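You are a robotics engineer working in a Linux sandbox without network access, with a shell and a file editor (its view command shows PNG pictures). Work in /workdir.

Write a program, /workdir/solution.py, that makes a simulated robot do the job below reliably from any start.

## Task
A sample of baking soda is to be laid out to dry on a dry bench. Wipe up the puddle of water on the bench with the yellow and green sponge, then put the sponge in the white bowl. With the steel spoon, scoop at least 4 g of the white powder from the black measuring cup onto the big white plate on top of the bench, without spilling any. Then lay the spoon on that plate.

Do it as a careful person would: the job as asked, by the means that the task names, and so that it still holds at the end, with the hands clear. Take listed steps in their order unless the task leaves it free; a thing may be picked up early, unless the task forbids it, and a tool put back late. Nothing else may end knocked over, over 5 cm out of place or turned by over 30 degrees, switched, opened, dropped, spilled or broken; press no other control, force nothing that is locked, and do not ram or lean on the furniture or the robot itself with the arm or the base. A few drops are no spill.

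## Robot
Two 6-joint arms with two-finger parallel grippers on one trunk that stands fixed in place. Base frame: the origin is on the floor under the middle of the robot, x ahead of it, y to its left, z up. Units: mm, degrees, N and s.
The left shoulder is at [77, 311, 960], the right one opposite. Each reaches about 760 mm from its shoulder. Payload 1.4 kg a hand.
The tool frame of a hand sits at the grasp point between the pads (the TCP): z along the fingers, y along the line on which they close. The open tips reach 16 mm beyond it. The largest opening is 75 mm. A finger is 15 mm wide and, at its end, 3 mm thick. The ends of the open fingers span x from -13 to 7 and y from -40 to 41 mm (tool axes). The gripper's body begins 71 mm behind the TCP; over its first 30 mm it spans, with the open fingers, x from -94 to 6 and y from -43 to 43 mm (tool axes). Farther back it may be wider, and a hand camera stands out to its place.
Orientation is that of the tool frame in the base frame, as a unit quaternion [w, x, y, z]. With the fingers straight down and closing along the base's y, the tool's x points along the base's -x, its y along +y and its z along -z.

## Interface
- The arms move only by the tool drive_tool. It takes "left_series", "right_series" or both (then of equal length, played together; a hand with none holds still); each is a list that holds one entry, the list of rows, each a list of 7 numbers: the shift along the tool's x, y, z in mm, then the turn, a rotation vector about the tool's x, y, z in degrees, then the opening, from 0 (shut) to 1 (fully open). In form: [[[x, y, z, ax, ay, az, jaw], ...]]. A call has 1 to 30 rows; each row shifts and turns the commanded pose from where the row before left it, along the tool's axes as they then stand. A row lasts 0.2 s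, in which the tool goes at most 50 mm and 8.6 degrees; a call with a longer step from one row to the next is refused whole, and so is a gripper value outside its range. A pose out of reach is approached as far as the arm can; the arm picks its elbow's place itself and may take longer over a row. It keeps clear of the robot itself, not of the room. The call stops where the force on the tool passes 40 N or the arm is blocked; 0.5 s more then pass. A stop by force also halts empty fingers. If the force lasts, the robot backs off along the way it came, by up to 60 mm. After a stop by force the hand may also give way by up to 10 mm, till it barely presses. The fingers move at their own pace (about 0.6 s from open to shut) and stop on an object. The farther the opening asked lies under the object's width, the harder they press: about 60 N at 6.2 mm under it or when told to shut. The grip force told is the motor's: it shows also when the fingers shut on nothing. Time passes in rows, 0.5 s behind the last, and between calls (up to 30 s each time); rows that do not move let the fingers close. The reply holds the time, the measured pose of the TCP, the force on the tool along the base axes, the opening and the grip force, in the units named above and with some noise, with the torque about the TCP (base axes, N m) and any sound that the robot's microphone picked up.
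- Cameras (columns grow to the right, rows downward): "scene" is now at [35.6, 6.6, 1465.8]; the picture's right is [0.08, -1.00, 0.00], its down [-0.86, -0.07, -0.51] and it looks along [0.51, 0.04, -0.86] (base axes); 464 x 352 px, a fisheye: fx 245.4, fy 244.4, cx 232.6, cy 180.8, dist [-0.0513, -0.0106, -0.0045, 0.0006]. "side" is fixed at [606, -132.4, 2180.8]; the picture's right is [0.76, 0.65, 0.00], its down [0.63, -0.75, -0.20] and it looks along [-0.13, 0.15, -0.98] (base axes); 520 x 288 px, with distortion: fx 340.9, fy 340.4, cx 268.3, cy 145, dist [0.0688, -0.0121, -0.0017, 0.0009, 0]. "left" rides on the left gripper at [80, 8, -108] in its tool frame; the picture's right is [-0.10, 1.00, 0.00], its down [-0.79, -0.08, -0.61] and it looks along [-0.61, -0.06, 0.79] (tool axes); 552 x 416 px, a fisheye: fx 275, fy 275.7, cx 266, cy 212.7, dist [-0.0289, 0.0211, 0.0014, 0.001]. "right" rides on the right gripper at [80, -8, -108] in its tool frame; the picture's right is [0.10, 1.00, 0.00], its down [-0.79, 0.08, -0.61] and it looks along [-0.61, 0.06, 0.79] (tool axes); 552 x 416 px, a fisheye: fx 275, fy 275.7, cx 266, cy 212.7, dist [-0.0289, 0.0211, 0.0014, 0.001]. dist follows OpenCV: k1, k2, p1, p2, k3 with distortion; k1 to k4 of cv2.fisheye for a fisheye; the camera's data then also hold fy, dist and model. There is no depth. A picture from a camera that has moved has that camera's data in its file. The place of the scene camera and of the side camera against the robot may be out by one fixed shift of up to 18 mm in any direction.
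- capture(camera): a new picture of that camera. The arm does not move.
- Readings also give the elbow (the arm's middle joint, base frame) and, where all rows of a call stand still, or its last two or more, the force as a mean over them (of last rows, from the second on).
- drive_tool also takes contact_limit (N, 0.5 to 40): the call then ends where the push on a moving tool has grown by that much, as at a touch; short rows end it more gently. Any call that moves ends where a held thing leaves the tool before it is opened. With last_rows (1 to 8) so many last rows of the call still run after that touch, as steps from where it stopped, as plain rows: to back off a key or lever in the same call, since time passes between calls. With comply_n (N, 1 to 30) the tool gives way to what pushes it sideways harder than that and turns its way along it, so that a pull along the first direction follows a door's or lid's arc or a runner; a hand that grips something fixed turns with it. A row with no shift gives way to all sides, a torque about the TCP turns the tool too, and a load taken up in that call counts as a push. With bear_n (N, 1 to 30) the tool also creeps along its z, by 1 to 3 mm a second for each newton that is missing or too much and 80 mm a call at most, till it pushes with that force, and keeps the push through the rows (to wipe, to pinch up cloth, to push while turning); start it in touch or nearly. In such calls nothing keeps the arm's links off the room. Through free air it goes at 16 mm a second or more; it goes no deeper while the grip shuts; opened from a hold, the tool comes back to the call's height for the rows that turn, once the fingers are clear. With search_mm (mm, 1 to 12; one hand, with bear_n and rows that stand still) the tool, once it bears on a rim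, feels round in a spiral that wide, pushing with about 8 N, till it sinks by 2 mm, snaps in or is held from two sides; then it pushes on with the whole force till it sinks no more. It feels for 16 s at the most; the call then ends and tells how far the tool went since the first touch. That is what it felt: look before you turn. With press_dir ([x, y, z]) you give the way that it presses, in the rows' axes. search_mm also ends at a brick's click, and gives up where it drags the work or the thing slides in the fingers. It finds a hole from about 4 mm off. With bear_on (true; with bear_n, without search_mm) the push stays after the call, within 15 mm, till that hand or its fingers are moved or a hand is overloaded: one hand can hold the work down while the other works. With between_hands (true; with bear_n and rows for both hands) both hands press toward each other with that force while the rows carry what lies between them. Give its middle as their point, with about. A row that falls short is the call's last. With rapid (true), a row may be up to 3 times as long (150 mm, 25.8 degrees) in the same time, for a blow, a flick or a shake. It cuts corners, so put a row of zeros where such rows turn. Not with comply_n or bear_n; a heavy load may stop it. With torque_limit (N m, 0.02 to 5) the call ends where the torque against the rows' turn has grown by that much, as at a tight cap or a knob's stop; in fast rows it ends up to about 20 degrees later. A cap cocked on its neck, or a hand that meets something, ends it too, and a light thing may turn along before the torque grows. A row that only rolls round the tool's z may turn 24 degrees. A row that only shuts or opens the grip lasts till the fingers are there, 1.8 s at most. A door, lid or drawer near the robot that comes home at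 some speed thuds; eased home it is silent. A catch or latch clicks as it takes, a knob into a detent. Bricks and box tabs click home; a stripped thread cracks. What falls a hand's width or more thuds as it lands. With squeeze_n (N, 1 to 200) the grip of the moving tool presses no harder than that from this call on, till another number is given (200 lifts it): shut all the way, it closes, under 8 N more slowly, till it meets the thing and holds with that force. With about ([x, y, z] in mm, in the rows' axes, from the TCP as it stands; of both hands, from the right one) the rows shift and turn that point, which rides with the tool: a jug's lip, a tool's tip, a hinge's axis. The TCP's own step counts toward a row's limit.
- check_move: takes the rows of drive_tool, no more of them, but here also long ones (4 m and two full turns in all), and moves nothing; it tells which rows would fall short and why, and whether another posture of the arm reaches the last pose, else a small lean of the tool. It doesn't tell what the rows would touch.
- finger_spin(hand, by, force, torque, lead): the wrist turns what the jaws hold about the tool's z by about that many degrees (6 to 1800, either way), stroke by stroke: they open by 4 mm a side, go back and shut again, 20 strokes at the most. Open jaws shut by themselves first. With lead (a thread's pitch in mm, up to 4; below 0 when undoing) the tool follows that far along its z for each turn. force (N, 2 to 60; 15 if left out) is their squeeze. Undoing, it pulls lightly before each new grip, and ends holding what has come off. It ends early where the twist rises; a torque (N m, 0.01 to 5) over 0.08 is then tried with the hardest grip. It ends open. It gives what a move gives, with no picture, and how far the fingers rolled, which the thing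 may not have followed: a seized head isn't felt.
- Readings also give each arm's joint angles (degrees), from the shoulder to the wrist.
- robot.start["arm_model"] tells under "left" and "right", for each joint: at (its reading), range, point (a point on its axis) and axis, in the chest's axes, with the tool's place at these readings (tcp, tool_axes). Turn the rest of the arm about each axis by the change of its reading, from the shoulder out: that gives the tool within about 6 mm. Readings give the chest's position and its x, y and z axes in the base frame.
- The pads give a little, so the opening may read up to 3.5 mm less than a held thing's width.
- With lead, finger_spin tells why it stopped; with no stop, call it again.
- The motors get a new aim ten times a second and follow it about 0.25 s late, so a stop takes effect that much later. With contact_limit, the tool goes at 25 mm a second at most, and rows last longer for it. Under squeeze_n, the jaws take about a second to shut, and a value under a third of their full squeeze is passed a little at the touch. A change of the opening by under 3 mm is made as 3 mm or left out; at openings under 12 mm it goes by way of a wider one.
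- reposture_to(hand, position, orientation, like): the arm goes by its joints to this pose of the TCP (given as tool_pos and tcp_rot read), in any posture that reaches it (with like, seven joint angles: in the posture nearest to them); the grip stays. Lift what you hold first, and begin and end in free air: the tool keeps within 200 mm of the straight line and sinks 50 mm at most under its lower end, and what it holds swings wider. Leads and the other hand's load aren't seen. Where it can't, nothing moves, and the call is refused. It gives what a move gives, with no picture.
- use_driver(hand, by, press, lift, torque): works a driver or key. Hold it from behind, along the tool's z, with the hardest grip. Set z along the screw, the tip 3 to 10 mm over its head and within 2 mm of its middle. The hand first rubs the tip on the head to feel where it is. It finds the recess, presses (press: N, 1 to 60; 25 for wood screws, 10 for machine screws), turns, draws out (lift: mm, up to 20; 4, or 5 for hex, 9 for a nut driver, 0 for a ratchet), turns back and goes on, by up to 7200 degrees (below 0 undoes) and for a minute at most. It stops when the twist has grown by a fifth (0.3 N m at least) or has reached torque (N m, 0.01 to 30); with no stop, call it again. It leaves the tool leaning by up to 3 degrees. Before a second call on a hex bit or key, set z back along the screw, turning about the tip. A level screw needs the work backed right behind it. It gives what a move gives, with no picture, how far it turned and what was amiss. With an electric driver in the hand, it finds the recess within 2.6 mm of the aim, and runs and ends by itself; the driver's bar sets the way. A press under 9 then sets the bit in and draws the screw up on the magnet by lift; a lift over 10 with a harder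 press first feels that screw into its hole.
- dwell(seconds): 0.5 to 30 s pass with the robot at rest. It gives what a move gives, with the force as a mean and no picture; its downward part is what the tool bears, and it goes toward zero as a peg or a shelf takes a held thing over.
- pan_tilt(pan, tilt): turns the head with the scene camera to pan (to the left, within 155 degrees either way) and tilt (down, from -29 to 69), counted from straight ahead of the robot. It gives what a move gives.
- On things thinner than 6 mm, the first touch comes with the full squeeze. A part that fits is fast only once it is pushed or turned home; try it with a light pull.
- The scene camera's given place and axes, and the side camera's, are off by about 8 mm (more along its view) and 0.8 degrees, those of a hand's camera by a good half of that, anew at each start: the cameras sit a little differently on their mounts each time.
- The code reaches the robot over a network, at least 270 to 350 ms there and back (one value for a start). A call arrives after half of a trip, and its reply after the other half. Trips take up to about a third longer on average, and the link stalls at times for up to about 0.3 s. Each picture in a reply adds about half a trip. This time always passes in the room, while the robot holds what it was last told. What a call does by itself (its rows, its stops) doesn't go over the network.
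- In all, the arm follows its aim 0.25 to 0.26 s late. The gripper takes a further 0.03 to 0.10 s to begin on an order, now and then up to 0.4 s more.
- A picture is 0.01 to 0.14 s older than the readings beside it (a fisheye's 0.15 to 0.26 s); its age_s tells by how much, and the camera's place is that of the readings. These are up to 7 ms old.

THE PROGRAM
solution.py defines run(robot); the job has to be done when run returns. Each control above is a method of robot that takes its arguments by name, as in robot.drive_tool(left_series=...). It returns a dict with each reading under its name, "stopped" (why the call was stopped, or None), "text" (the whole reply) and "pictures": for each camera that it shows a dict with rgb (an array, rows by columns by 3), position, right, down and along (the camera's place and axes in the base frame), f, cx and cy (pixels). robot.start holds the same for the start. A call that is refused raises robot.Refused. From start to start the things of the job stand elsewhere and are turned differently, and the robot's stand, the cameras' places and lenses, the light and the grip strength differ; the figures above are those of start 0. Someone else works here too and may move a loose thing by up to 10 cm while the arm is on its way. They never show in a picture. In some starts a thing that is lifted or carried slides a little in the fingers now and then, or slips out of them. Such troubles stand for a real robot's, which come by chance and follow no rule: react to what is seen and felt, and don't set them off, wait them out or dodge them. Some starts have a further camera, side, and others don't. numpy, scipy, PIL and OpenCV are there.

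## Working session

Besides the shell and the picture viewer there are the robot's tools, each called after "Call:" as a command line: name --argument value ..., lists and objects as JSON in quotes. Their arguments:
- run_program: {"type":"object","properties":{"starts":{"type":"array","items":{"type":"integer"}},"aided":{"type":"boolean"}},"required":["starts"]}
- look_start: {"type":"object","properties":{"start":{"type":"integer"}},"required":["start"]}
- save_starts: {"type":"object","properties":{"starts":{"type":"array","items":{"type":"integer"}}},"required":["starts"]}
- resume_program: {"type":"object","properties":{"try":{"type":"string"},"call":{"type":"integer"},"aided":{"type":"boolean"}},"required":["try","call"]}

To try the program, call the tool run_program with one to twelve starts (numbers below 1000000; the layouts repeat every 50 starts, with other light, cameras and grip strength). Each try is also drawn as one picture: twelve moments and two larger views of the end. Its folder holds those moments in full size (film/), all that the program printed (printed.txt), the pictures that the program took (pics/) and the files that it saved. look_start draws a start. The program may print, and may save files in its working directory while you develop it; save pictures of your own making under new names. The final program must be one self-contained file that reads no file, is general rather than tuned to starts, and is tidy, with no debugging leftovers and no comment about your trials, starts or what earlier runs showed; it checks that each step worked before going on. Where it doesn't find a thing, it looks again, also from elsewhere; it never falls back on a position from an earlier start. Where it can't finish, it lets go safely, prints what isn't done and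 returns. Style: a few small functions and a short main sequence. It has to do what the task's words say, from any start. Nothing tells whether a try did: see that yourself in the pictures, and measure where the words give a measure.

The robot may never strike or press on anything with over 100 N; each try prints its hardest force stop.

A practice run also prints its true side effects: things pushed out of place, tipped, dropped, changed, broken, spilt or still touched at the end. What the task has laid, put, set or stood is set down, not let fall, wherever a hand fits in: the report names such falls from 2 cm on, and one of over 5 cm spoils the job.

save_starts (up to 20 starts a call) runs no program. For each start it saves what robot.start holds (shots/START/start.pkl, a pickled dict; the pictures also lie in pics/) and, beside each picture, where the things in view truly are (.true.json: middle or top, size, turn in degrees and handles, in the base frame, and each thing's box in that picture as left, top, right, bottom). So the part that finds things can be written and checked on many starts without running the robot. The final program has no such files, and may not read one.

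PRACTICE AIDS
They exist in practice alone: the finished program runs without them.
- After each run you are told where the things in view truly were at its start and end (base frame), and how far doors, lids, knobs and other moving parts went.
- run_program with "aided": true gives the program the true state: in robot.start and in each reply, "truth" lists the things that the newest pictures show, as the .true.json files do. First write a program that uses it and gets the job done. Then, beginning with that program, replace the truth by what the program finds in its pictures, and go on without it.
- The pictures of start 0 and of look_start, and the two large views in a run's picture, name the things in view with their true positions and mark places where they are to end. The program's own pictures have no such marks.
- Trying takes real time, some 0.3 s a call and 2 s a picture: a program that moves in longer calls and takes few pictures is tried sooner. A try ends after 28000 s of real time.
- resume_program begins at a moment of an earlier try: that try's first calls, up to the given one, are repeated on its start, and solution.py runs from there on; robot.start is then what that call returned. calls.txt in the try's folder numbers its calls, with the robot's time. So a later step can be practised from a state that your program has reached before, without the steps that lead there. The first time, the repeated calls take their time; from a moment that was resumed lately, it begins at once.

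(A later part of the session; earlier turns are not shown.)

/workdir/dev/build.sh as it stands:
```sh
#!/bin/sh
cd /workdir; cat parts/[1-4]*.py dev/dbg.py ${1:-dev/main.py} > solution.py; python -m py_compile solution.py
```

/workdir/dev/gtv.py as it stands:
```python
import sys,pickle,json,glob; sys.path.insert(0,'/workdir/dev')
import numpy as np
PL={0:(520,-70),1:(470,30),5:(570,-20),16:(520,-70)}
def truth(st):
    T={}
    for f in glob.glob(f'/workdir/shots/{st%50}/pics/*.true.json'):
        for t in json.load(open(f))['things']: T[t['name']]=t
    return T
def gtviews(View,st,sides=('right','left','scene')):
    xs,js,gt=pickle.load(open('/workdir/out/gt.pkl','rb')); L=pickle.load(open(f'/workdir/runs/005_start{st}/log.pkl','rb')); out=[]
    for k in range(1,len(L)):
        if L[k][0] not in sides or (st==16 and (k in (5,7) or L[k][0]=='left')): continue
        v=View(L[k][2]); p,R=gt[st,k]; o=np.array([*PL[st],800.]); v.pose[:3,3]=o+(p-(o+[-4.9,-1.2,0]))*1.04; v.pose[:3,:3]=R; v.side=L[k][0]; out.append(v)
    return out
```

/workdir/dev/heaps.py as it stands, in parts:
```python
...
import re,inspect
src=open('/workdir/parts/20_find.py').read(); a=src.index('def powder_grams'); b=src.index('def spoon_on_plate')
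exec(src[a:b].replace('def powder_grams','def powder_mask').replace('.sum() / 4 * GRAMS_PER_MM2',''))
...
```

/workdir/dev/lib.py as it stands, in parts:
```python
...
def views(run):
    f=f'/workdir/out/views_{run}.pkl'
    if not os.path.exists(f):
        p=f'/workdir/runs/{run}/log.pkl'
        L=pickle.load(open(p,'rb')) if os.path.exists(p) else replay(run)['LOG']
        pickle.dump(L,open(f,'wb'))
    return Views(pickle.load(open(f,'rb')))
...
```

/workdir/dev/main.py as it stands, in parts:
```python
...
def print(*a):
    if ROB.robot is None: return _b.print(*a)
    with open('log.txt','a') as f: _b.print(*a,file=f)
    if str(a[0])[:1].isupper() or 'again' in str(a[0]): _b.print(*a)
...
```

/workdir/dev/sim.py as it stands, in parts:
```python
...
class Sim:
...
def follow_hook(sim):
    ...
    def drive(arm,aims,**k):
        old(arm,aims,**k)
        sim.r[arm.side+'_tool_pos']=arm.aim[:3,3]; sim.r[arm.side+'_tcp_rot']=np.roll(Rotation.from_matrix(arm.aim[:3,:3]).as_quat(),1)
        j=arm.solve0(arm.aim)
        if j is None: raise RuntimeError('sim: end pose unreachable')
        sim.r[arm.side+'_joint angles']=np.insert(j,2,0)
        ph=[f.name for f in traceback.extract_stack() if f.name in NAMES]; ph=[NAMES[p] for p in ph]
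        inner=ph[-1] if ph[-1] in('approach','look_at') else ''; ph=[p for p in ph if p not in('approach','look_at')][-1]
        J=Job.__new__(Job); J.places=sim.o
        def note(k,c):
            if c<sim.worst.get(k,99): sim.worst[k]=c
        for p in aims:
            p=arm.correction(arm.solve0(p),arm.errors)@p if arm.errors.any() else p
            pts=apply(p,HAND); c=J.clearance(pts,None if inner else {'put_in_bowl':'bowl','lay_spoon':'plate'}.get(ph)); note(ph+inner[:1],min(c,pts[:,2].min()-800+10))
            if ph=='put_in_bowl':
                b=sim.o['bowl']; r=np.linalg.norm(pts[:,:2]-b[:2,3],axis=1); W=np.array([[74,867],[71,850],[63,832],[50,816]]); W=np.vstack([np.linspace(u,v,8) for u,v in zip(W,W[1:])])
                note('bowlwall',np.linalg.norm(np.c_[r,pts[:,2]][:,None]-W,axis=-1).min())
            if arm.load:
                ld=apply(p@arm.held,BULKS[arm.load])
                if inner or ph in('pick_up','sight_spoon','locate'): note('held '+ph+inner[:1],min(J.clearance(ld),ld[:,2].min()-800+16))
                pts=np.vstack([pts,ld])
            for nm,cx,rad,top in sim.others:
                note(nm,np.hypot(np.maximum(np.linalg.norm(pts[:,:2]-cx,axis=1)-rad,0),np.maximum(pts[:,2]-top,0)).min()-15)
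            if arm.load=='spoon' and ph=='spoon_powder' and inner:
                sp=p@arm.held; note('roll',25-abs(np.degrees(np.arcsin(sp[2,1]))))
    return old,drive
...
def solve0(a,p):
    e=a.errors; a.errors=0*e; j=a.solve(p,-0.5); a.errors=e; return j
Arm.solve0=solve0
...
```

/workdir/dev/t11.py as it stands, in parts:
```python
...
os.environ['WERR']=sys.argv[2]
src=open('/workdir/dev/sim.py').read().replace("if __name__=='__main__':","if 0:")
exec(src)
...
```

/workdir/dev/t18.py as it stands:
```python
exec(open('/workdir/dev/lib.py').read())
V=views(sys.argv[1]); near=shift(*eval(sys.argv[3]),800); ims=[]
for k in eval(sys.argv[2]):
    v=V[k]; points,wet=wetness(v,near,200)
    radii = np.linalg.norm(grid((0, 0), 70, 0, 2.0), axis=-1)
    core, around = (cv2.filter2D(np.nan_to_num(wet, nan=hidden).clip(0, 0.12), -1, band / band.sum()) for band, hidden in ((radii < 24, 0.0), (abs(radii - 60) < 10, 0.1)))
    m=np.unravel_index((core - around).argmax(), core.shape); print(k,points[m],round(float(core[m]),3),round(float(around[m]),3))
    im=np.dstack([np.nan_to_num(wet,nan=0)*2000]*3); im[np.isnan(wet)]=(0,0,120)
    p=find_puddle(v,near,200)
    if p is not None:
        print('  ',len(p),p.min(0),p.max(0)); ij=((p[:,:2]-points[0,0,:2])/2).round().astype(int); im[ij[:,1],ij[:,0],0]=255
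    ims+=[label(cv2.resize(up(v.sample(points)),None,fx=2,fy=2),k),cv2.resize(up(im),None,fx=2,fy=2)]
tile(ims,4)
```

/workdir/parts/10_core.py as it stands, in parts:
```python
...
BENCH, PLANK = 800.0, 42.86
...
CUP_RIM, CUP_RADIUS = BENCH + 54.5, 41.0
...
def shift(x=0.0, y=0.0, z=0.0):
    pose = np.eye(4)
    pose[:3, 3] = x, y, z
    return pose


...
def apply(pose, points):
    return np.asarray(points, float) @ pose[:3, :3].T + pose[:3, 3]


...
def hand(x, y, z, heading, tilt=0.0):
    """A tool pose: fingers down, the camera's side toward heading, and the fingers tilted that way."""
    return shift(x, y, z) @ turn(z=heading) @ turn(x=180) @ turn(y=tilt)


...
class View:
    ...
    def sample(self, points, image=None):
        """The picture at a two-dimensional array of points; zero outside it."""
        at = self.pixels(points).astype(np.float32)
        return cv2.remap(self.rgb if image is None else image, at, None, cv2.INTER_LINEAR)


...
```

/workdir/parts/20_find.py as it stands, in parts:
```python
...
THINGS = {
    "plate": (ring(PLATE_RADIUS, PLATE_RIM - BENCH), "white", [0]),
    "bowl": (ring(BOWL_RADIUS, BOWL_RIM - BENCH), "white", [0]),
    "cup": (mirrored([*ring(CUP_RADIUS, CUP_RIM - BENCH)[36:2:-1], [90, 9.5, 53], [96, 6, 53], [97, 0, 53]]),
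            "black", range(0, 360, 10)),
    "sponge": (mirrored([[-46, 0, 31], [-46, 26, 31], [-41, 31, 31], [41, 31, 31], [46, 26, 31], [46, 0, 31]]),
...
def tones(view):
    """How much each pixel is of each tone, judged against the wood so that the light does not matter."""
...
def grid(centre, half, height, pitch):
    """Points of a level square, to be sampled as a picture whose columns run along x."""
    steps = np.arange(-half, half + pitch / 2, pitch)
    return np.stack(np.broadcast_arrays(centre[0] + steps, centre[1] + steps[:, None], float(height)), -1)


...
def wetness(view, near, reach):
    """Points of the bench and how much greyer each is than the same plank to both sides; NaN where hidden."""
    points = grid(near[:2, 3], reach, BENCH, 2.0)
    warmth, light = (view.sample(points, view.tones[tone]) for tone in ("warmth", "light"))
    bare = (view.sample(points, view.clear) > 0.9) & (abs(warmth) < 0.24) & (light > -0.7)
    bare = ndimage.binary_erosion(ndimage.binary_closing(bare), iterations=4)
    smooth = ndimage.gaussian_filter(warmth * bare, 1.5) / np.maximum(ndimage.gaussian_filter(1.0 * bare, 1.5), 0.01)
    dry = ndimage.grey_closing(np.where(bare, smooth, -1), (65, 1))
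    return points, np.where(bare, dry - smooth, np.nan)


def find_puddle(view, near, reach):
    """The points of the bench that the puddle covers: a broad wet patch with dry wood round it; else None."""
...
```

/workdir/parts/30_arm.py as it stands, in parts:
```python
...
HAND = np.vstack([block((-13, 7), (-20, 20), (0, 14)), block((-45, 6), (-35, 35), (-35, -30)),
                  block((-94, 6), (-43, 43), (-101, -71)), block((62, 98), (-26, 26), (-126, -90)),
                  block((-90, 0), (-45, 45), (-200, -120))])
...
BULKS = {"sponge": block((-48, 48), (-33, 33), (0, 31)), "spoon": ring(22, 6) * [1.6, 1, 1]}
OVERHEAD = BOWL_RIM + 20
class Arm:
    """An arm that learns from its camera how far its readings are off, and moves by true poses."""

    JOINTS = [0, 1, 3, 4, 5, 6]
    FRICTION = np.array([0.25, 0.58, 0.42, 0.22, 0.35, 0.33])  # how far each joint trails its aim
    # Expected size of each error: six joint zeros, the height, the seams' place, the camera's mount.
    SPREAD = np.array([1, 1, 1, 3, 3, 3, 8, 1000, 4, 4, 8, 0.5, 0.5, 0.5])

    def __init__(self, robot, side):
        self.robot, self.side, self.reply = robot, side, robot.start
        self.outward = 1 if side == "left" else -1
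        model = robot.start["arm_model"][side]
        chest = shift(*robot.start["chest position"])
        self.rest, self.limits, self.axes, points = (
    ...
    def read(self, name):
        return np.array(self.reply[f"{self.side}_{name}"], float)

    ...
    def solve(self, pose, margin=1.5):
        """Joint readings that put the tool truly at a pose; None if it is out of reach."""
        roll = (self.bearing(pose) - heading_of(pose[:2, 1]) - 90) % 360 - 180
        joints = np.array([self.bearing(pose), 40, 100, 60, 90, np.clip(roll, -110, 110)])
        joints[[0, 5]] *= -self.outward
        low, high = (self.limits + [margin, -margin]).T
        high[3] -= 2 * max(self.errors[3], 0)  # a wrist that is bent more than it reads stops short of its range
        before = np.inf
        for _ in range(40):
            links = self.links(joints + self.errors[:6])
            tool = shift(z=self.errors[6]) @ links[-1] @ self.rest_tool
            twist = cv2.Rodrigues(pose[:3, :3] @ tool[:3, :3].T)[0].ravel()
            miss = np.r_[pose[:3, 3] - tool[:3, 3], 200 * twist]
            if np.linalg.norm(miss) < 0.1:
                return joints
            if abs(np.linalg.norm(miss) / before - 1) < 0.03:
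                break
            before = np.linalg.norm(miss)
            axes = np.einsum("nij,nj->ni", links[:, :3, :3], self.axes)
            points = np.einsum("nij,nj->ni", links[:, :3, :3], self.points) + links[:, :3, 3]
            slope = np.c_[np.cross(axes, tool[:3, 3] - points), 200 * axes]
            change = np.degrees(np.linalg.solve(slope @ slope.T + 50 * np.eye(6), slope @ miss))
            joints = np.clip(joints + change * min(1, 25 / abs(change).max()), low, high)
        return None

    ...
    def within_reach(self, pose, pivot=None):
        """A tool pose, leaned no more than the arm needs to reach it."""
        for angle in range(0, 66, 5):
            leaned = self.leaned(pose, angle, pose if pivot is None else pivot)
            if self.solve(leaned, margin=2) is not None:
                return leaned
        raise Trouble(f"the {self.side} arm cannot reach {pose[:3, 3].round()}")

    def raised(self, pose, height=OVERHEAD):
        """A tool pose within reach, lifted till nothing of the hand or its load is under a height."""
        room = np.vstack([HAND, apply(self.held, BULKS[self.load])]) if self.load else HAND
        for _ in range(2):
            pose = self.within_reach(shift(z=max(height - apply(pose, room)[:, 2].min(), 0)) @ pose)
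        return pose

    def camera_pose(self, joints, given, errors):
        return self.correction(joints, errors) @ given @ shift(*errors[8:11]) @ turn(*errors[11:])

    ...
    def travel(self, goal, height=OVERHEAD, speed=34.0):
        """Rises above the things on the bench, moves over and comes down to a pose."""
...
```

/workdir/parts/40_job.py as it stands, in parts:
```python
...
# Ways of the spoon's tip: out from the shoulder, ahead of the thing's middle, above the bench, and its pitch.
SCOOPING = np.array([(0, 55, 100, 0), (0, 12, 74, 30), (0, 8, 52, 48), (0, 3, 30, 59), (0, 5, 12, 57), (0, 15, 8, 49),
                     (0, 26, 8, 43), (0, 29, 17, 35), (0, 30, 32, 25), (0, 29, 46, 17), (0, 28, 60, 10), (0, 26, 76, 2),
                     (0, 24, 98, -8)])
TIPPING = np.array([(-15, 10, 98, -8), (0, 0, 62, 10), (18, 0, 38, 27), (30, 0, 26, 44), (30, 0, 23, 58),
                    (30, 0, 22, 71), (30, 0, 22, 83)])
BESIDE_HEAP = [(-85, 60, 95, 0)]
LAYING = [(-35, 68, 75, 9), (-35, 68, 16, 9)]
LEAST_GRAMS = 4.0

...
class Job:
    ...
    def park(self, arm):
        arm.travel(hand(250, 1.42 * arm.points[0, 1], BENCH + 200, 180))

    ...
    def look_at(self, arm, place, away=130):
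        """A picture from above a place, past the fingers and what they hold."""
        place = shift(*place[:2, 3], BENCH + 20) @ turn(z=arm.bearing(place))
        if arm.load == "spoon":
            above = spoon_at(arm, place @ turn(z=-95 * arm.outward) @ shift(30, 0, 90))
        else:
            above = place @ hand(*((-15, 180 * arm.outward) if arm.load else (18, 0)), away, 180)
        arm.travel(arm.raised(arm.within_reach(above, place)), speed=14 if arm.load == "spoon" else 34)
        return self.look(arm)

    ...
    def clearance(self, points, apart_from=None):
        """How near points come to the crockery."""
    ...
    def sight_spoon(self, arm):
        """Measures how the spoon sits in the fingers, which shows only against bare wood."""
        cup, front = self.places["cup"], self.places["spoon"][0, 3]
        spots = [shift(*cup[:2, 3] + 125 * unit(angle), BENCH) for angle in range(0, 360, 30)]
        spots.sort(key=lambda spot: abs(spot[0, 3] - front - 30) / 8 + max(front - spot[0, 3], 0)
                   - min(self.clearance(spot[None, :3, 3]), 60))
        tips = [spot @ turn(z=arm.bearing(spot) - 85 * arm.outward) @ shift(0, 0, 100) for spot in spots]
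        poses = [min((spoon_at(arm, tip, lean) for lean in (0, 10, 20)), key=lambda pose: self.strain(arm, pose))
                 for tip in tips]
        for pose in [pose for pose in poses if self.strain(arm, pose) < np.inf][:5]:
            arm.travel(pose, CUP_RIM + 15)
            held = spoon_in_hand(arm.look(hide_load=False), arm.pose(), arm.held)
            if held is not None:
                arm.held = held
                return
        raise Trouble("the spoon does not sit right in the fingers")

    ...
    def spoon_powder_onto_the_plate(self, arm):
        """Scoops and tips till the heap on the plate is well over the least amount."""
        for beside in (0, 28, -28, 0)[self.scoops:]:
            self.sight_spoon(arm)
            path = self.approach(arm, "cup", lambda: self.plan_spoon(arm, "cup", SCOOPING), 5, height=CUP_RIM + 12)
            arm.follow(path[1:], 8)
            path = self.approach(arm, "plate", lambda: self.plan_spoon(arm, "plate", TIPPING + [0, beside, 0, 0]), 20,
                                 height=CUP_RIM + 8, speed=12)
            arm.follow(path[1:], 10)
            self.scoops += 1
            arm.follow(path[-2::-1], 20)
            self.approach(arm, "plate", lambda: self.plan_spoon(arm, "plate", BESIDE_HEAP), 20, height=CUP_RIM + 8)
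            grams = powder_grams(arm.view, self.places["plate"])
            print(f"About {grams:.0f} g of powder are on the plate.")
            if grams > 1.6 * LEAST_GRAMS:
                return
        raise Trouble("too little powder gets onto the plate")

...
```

View /workdir/out/a.png

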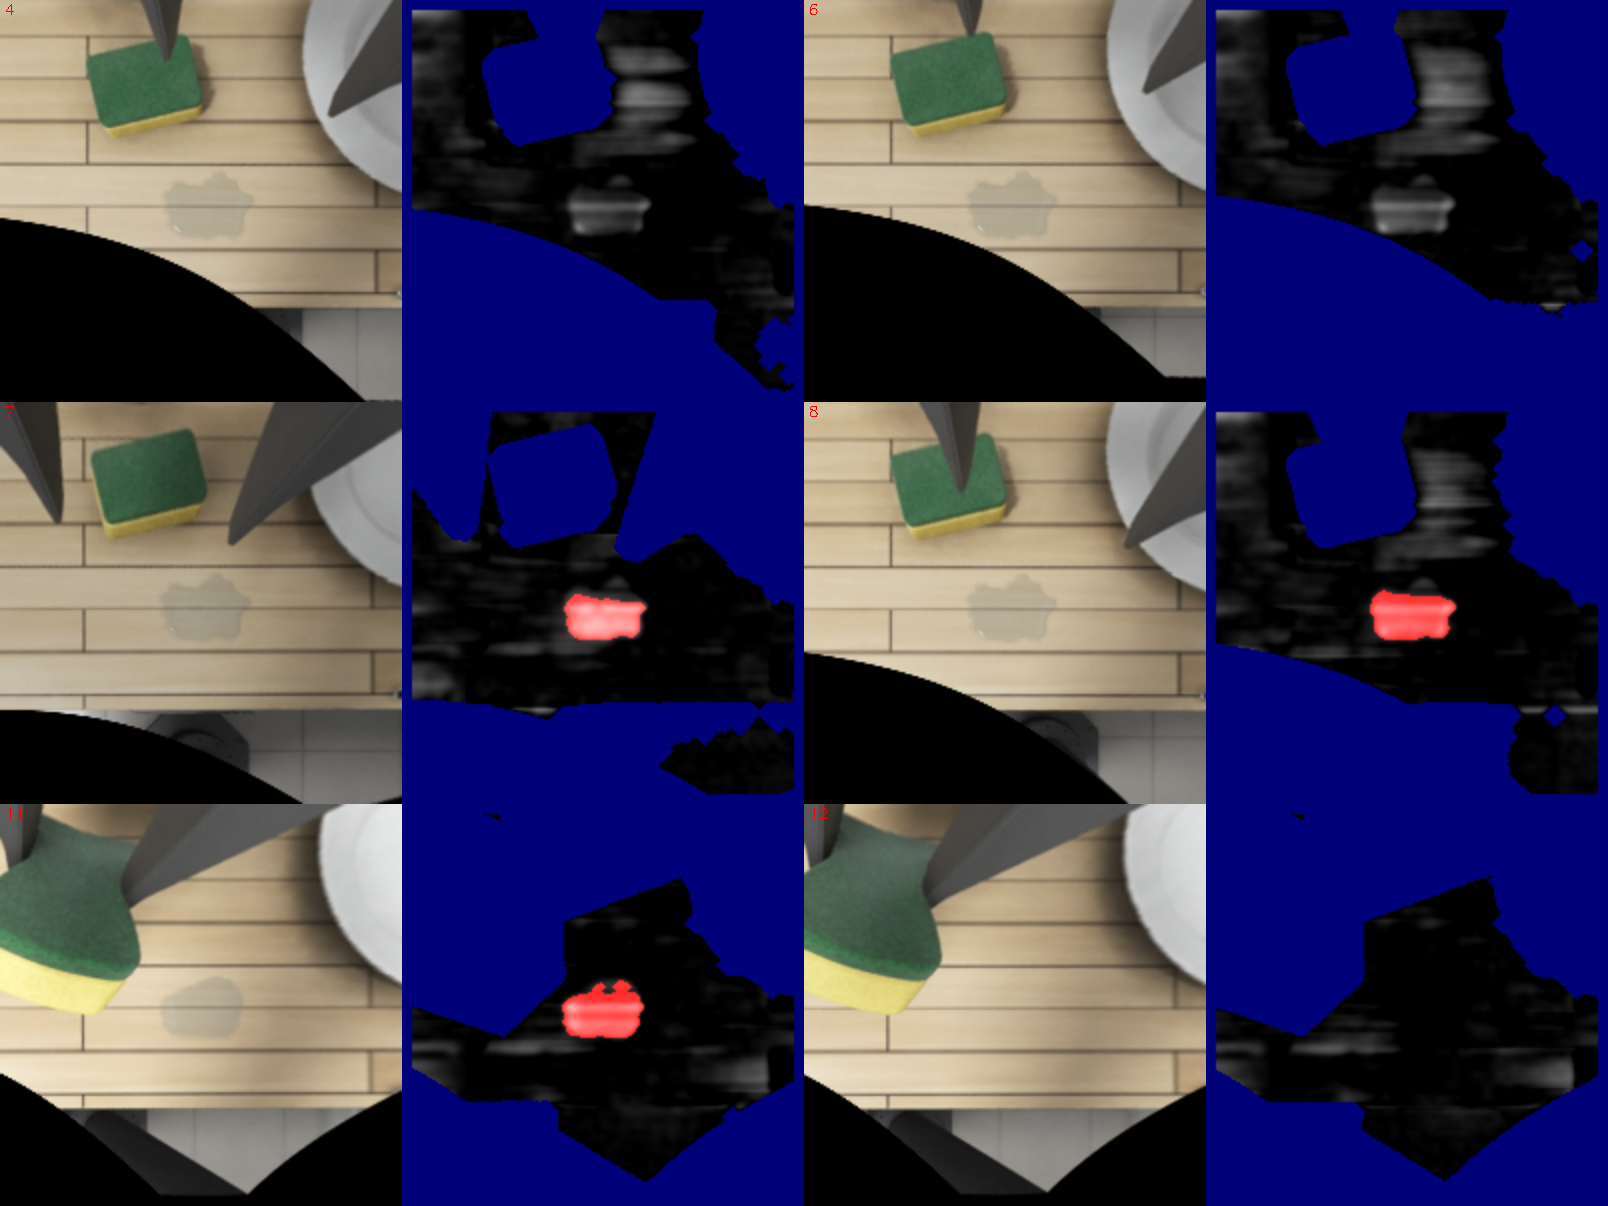

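```bash
cd /workdir && cat > dev/t19.py <<'EOF'
exec(open('/workdir/dev/lib.py').read())
import re
np.set_printoptions(precision=0)
def wetk(view, near, reach,k):
    points = grid(near[:2, 3], reach, BENCH, 2.0)
    warmth, light = (view.sample(points, view.tones[tone]) for tone in ("warmth", "light"))
    bare = (view.sample(points, view.clear) > 0.9) & (abs(warmth) < 0.24) & (light > -0.7)
    bare = ndimage.binary_erosion(ndimage.binary_closing(bare), iterations=4)
    smooth = ndimage.gaussian_filter((warmth+k*light) * bare, 1.5) / np.maximum(ndimage.gaussian_filter(1.0 * bare, 1.5), 0.01)
    dry = ndimage.grey_closing(np.where(bare, smooth, -1), (65, 1))
    return points, np.where(bare, dry - smooth, np.nan)
radii = np.linalg.norm(grid((0, 0), 70, 0, 2.0), axis=-1)
KS=(0,.1,.2,.3,.45); A=[]
for run in sorted(os.listdir('/workdir/runs')):
    if run[:3] not in('026','027','031','032') or run=='027_start112': continue
    V=views(run); L=V.L
    held=[k for k,d in enumerate(L) if d['load']=='sponge']
    log=open(f'/workdir/runs/{run}/log.txt').read()
    ks=int(re.findall(r'find sponge view (\d+)',log)[0])-1
    new=run[:3]>='031'; ka=held[1] if new else held[0]
    x=L[ka]['tool'][:3,3]; p=find_puddle(V[ks],shift(x[0]-30,x[1]-175,800),200)
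    if p is None: print(run,'none'); continue
    near=shift(*p.mean(0)); row=[]
    for k in KS:
        points,wet=wetk(V[ks],near,200,k)
        core, around = (cv2.filter2D(np.nan_to_num(wet, nan=hidden).clip(0, 0.12), -1, band / band.sum()) for band, hidden in ((radii < 24, 0.0), (abs(radii - 60) < 10, 0.1)))
        d=np.linalg.norm(points-near[:3,3],axis=-1); s=core-around
        box=lambda P:np.all((P >= p.min(0) - 10) & (P <= p.max(0) + 10), -1)
        P,w=wetk(V[ka],near,130,k); after=np.nanpercentile(w[box(P)],98)
        before=np.nan
        if new: P,w=wetk(V[held[0]],near,130,k); before=np.nanpercentile(w[box(P)],75)
        row.append((s[d<25].max(),s[d>60].max(),before,after))
    A.append(row); print(run,*(np.array(row).T*1000))
A=np.array(A)*1000
for q,n in enumerate(('true','false','before75','after98')): print(n,*np.nanpercentile(A[:,:,q],[0,50,100],axis=0))
EOF
python dev/t19.py
```

```text
026_start103 [52. 62. 71. 80. 92.] [ 8.  9. 12. 14. 19.] [nan nan nan nan nan] [25. 20.  9.  4.  1.]
026_start111 [30. 41. 52. 63. 79.] [ 8. 10. 12. 15. 20.] [nan nan nan nan nan] [15. 14. 17. 18. 27.]
027_start104 [52. 62. 71. 81. 96.] [2. 3. 4. 5. 6.] [nan nan nan nan nan] [26. 24. 19. 17.  9.]
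027_start106 [ 58.  67.  77.  87. 101.] [ 3.  4.  6.  8. 11.] [nan nan nan nan nan] [28. 21. 16.  8.  5.]
027_start108 [27. 39. 52. 64. 77.] [ 8. 11. 15. 25. 32.] [nan nan nan nan nan] [23. 22. 13.  7.  3.]
027_start109 [51. 61. 70. 75. 81.] [ 4.  4.  7. 10. 14.] [nan nan nan nan nan] [ 6. 19. 39. 57. 80.]
027_start110 [48. 57. 66. 74. 86.] [2. 2. 2. 3. 8.] [nan nan nan nan nan] [12. 18.  9.  6.  3.]Traceback (most recent call last):
  File "/workdir/dev/t19.py", line 20, in <module>
    new=run[:3]>='031'; ka=held[1] if new else held[0]
                                               ~~~~^^^
IndexError: list index out of range
```

```bash
cd /workdir && sed -i "s/or run=='027_start112'/or run in('027_start112','027_start113')/; s/new=run\[:3\]>='031'; ka=held\[1\] if new else held\[0\]/new=run[:3]>='031'; ka=held[1] if new and len(held)>1 else held[0]/" dev/t19.py && python dev/t19.py 2>&1 | tail -n 28
```

```text
027_start106 [ 58.  67.  77.  87. 101.] [ 3.  4.  6.  8. 11.] [nan nan nan nan nan] [28. 21. 16.  8.  5.]
027_start108 [27. 39. 52. 64. 77.] [ 8. 11. 15. 25. 32.] [nan nan nan nan nan] [23. 22. 13.  7.  3.]
027_start109 [51. 61. 70. 75. 81.] [ 4.  4.  7. 10. 14.] [nan nan nan nan nan] [ 6. 19. 39. 57. 80.]
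027_start110 [48. 57. 66. 74. 86.] [2. 2. 2. 3. 8.] [nan nan nan nan nan] [12. 18.  9.  6.  3.]
027_start114 [37. 51. 66. 80. 86.] [ 7. 10. 24. 35. 50.] [nan nan nan nan nan] [ 3.  9. 31. 50. 72.]
027_start117 [47. 58. 70. 81. 91.] [15.  4. -2.  7.  9.] [nan nan nan nan nan] [26. 20. 10.  6.  4.]
027_start118 [55. 64. 72. 78. 89.] [ 5.  2.  0.  6. -3.] [nan nan nan nan nan] [27. 20. 10.  4.  1.]
027_start119 [46. 59. 74. 85. 91.] [10. 12. 18. 23. 31.] [nan nan nan nan nan] [12. 18. 35. 52. 74.]
027_start120 [41. 55. 70. 83. 90.] [ 4. 12. 19. 26. 35.] [nan nan nan nan nan] [ 5. 14. 35. 53. 76.]
031_start104 [53. 62. 72. 82. 96.] [2. 3. 4. 6. 8.] [58. 71. 81. 85. 89.] [23. 23. 19. 15.  6.]
031_start112 [ 62.  71.  80.  88. 100.] [-4. -5.  1. -2. -1.] [67. 84. 88. 82. 71.] [25. 23. 15. 10.  4.]
031_start113 [52. 61. 70. 78. 90.] [ 1.  2.  5.  8. 14.] [57. 73. 86. 87. 84.] [21. 22. 19. 10.  3.]
032_start121 [48. 56. 64. 71. 81.] [11.  6. 10. 21. 25.] [44. 61. 76. 78. 75.] [36. 21. 19. 12.  4.]
032_start122 [43. 53. 62. 71. 80.] [-3. -4.  1. 14.  6.] [46. 63. 80. 84. 79.] [27. 17. 18. 10.  2.]
032_start124 [54. 62. 70. 79. 92.] [ 9. 10. 12. 15. 19.] [63. 84. 90. 86. 76.] [ 7. 13. 16. 26. 33.]
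032_start125 [53. 60. 68. 75. 85.] [-0.  1.  3.  5.  9.] [56. 67. 76. 78. 80.] [34. 30. 23. 16.  9.]
032_start126 [51. 61. 70. 79. 89.] [17. -2.  0. 19. 23.] [56. 75. 85. 84. 76.] [18. 21. 13.  5.  2.]
032_start127 [ 66.  78.  88.  95. 106.] [-1. -6. -6. -7. -8.] [70. 87. 90. 85. 77.] [23. 17.  9.  6.  3.]
032_start128 [53. 66. 77. 84. 90.] [16.  6. -4. -6. -6.] [ 84. 105. 115. 119. 126.] [ 9. 12. 26. 42. 63.]
032_start129 [41. 51. 63. 74. 89.] [4. 4. 3. 3. 9.] [62. 77. 83. 83. 80.] [29. 24. 15.  7.  2.]
032_start130 [49. 58. 67. 75. 85.] [ 8.  3.  1. -3. -1.] [48. 68. 83. 84. 76.] [12. 12. 16. 14. 22.]
032_start131 [59. 69. 78. 86. 99.] [ 3. -3. -6. -7. -7.] [77. 96. 97. 91. 81.] [15. 16. 17. 27. 38.]
032_start132 [30. 43. 55. 67. 85.] [18.  2. -4. -3. -4.] [62. 80. 86. 80. 72.] [27. 21. 12.  5.  3.]
032_start133 [47. 55. 63. 71. 83.] [10.  2.  4.  7. 11.] [47. 59. 71. 80. 84.] [25. 25. 23. 18. 10.]
true [27. 39. 52. 63. 77.] [51. 60. 70. 79. 89.] [ 66.  78.  88.  95. 106.]
false [-4. -6. -6. -7. -8.] [5. 3. 4. 7. 9.] [18. 12. 24. 35. 50.]
before75 [44. 59. 71. 78. 71.] [58. 75. 85. 84. 79.] [ 84. 105. 115. 119. 126.]
after98 [3. 9. 9. 4. 1.] [23. 20. 17. 12.  5.] [36. 30. 39. 57. 80.]
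```

```bash
cd /workdir && cp -r parts dev/parts_032 && python - <<'EOF'
p='parts/20_find.py'; s=open(p).read()
old=s[s.index('    """Points of the bench and how much greyer'):s.index("    dry = ndimage.grey_closing")]
new='''    """Points of the bench and how much duller each is than the same plank to both sides; NaN where hidden."""
    points = grid(near[:2, 3], reach, BENCH, 2.0)
    warmth, light = (view.sample(points, view.tones[tone]) for tone in ("warmth", "light"))
    bare = (view.sample(points, view.clear) > 0.9) & (abs(warmth) < 0.24) & (light > -0.7)
    bare = ndimage.binary_erosion(ndimage.binary_closing(bare), iterations=4)
    total, weight = (ndimage.gaussian_filter(image * bare, 1.5) for image in (warmth + 0.1 * light, 1.0))
    smooth = total / np.maximum(weight, 0.01)
'''
s=s.replace(old,new); open(p,'w').write(s)

p='parts/30_arm.py'; s=open(p).read()
s=s.replace('''        high[3] -= 2 * max(self.errors[3], 0)  # a wrist that is bent more than it reads stops short of its range
''','''        low[2] += self.LEAST_BEND
        high[3] -= 2 * max(self.errors[3], 0)  # a wrist that is bent more than it reads stops short of its range
''')
s=s.replace('''    # Expected size of each error''','''    LEAST_BEND = 29  # of the elbow: a straighter arm follows its aim badly
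    # Expected size of each error''')
old=s[s.index("    def raised(self"):s.index("    def camera_pose")]
new='''    def raised(self, pose, height=OVERHEAD):
        """A tool pose within reach, lifted till nothing of the hand or its load is under a height."""
        load = [apply(self.held, part) for part in (BULKS[self.load], THINGS[self.load][0])] if self.load else []
        for _ in range(2):
            lowest = apply(pose, np.vstack([HAND, *load]))[:, 2].min()
            pose = self.within_reach(shift(z=max(height - lowest, 0)) @ pose)
        return pose

'''
s=s.replace(old,new); open(p,'w').write(s)

p='parts/40_job.py'; s=open(p).read()
old=s[s.index("SCOOPING = "):s.index("LEAST_GRAMS")]
new='''SCOOPING = np.array([(0, 55, 100, 0), (0, 12, 74, 30), (0, 8, 52, 48), (0, 3, 30, 59), (0, 5, 12, 57), (0, 15, 8, 49),
                     (0, 26, 8, 43), (0, 29, 17, 35), (0, 30, 32, 25), (0, 29, 46, 17), (0, 28, 60, 10),
                     (0, 26, 78, 2), (0, 24, 112, -6)])
TIPPING = np.array([(-20, 10, 112, -6), (-5, 0, 64, 10), (8, 0, 40, 27), (15, 0, 28, 44), (15, 0, 25, 58),
                    (15, 0, 24, 71), (15, 0, 24, 83)])
BESIDE_HEAP = [(-95, 60, 100, 0)]
LAYING = [(-42, 66, 80, 9), (-42, 66, 16, 9)]
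'''
s=s.replace(old,new)
s=s.replace("arm.travel(hand(250, 1.42 * arm.points[0, 1], BENCH + 200, 180))","arm.travel(arm.within_reach(hand(250, 1.42 * arm.points[0, 1], BENCH + 200, 180)))")
s=s.replace("height=CUP_RIM + 8, speed=12","height=CUP_RIM + 20, speed=12").replace("BESIDE_HEAP), 20, height=CUP_RIM + 8)","BESIDE_HEAP), 20, height=CUP_RIM + 20)")
s=s.replace("SCOOPING), 5, height=CUP_RIM + 12)","SCOOPING), 5, height=CUP_RIM + 20)").replace("arm.travel(pose, CUP_RIM + 15)","arm.travel(pose, CUP_RIM + 20)")
open(p,'w').write(s)

p='dev/sim.py'; s=open(p).read()
s=s.replace("""            if arm.load=='spoon' and ph=='spoon_powder' and inner:
""","""            if arm.load=='spoon':
                note('handle '+ph+inner[:1],J.clearance(apply(p@arm.held,THINGS['spoon'][0][THINGS['spoon'][0][:,0]<-110]),'plate' if ph=='lay_spoon' and not inner else None)-5)
                if ph=='lay_spoon' and not inner: note('layroll',20-abs(np.degrees(np.arcsin((p@arm.held)[2,1]))))
                if ph=='spoon_powder' and not inner and (p@arm.held)[2,0]>-.4: note('tiproll',20-abs(np.degrees(np.arcsin((p@arm.held)[2,1]))))
            if arm.load=='spoon' and ph=='spoon_powder' and inner:
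""").replace("e=a.errors; a.errors=0*e; j=a.solve(p,-0.5); a.errors=e; return j","e=a.errors; a.errors=0*e; a.LEAST_BEND=0; j=a.solve(p,-0.5); a.errors=e; del a.LEAST_BEND; return j")
open(p,'w').write(s)
EOF
python dev/t18.py 032_start122 "[4,5,6,7,8,11,12]" "(370,200)"
(WERR=6.7 python dev/sim.py "[5,11,12,13,22,23,24,29,30,31,35,40,41,3,26,37]" > out/sim6.txt 2>&1 &) ; WERR=-3 python dev/sim.py "[5,11,12,13,22,23,24,29,30,31,35,40,41,3,26,37]" > out/simm.txt 2>&1; sleep 8; cut -c1-200 out/sim6.txt; echo; cut -c1-200 out/simm.txt
```

```text
4 [368. 182. 800.] 0.033 0.008
   932 [336. 152. 800.] [396. 238. 800.]
5 [368. 182. 800.] 0.04 0.018
   939 [336. 152. 800.] [396. 238. 800.]
6 [362. 182. 800.] 0.043 0.027
7 [354. 204. 800.] 0.08 0.004
   828 [334. 156. 800.] [380. 238. 800.]
8 [356. 206. 800.] 0.056 0.004
   896 [334. 152. 800.] [382. 236. 800.]
11 [358. 186. 800.] 0.064 0.005
   954 [336. 158. 800.] [394. 240. 800.]
12 [334. 112. 800.] 0.009 0.003
5 [433. 196.] ok [] {'tiproll': 10} 280 9.1
11 [431. 207.] ok [] {} 279 9.6
12 [430. 195.] ok [] {'tiproll': 5} 292 10.9
13 [432. 262.] ok [] {'tiproll': 0} 296 9.5
22 [371. 208.] ok [] {} 287 8.1
23 [430. 201.] ok [] {} 298 9.6
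24 [431. 186.] ok [] {'tiproll': 5} 278 8.0
29 [430. 242.] ok [] {'tiproll': 5} 292 9.0
30 [435. 191.] ok [] {'tiproll': 10} 279 9.0
31 [416. 188.] ok [] {} 286 9.3
35 [419. 228.] ok [] {'tiproll': -5, 'layroll': 6} 292 8.6
40 [424. 197.] ok [] {'tiproll': 5} 289 8.5
41 [430. 195.] ok [] {'tiproll': 5} 284 9.3
3 [364. 194.] ok [] {} 276 9.5
26 [384. 198.] ok [] {'pick_up': 9} 289 11.3
37 [378. 190.] ok [] {} 277 8.0

5 [433. 196.] ok [] {'tiproll': 10} 282 7.9
11 [431. 207.] ok [] {} 280 8.5
12 [430. 195.] ok [] {'tiproll': 5} 296 11.6
13 [432. 262.] ok [] {'tiproll': -1} 287 8.7
22 [371. 208.] ok [] {} 295 7.9
23 [430. 201.] ok [] {} 296 8.9
24 [431. 186.] ok [] {} 284 7.8
29 [430. 242.] ok [] {'tiproll': 5} 287 8.0
30 [435. 191.] ok [] {'tiproll': 10} 282 10.2
31 [416. 188.] ok [] {} 288 9.2
35 [419. 228.] ok [] {'tiproll': -5, 'layroll': 6} 290 8.1
40 [424. 197.] ok [] {'tiproll': 5} 290 8.1
41 [430. 195.] ok [] {} 286 9.4
3 [364. 194.] ok [] {} 287 10.5
26 [384. 198.] ok [] {'pick_up': 9} 292 7.6
37 [378. 190.] ok [] {} 289 8.3
```

```bash
cd /workdir && sed -i 's/LEAST_BEND = 29/LEAST_BEND = 27/' parts/30_arm.py && sed -i 's/if arm.load else (18, 0)), away, 180)/if arm.load else (0, 0)), away, 180)/' parts/40_job.py && (WERR=6.7 python dev/sim.py "[13,23,35,0,28]" > out/sim6.txt 2>&1 &) ; WERR=0 python dev/sim.py "[13,23,35,1,45]"; sleep 5; cat out/sim6.txt; dev/build.sh
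```

```text
13 [432. 262.] ok [] {'tiproll': 4} 301 10.9
23 [430. 201.] ok [] {} 299 15.1
35 [419. 228.] ok [] {'tiproll': -5, 'layroll': 6} 292 12.3
1 [326. 234.] ok [] {} 288 6.6
45 [321. 260.] ok [] {} 288 6.7
13 [432. 262.] ok [] {'tiproll': 0} 297 12.4
23 [430. 201.] ok [] {} 303 17.9
35 [419. 228.] ok [] {'tiproll': -5, 'layroll': 6} 296 11.6
0 [382. 155.] ok [] {} 283 8.3
```

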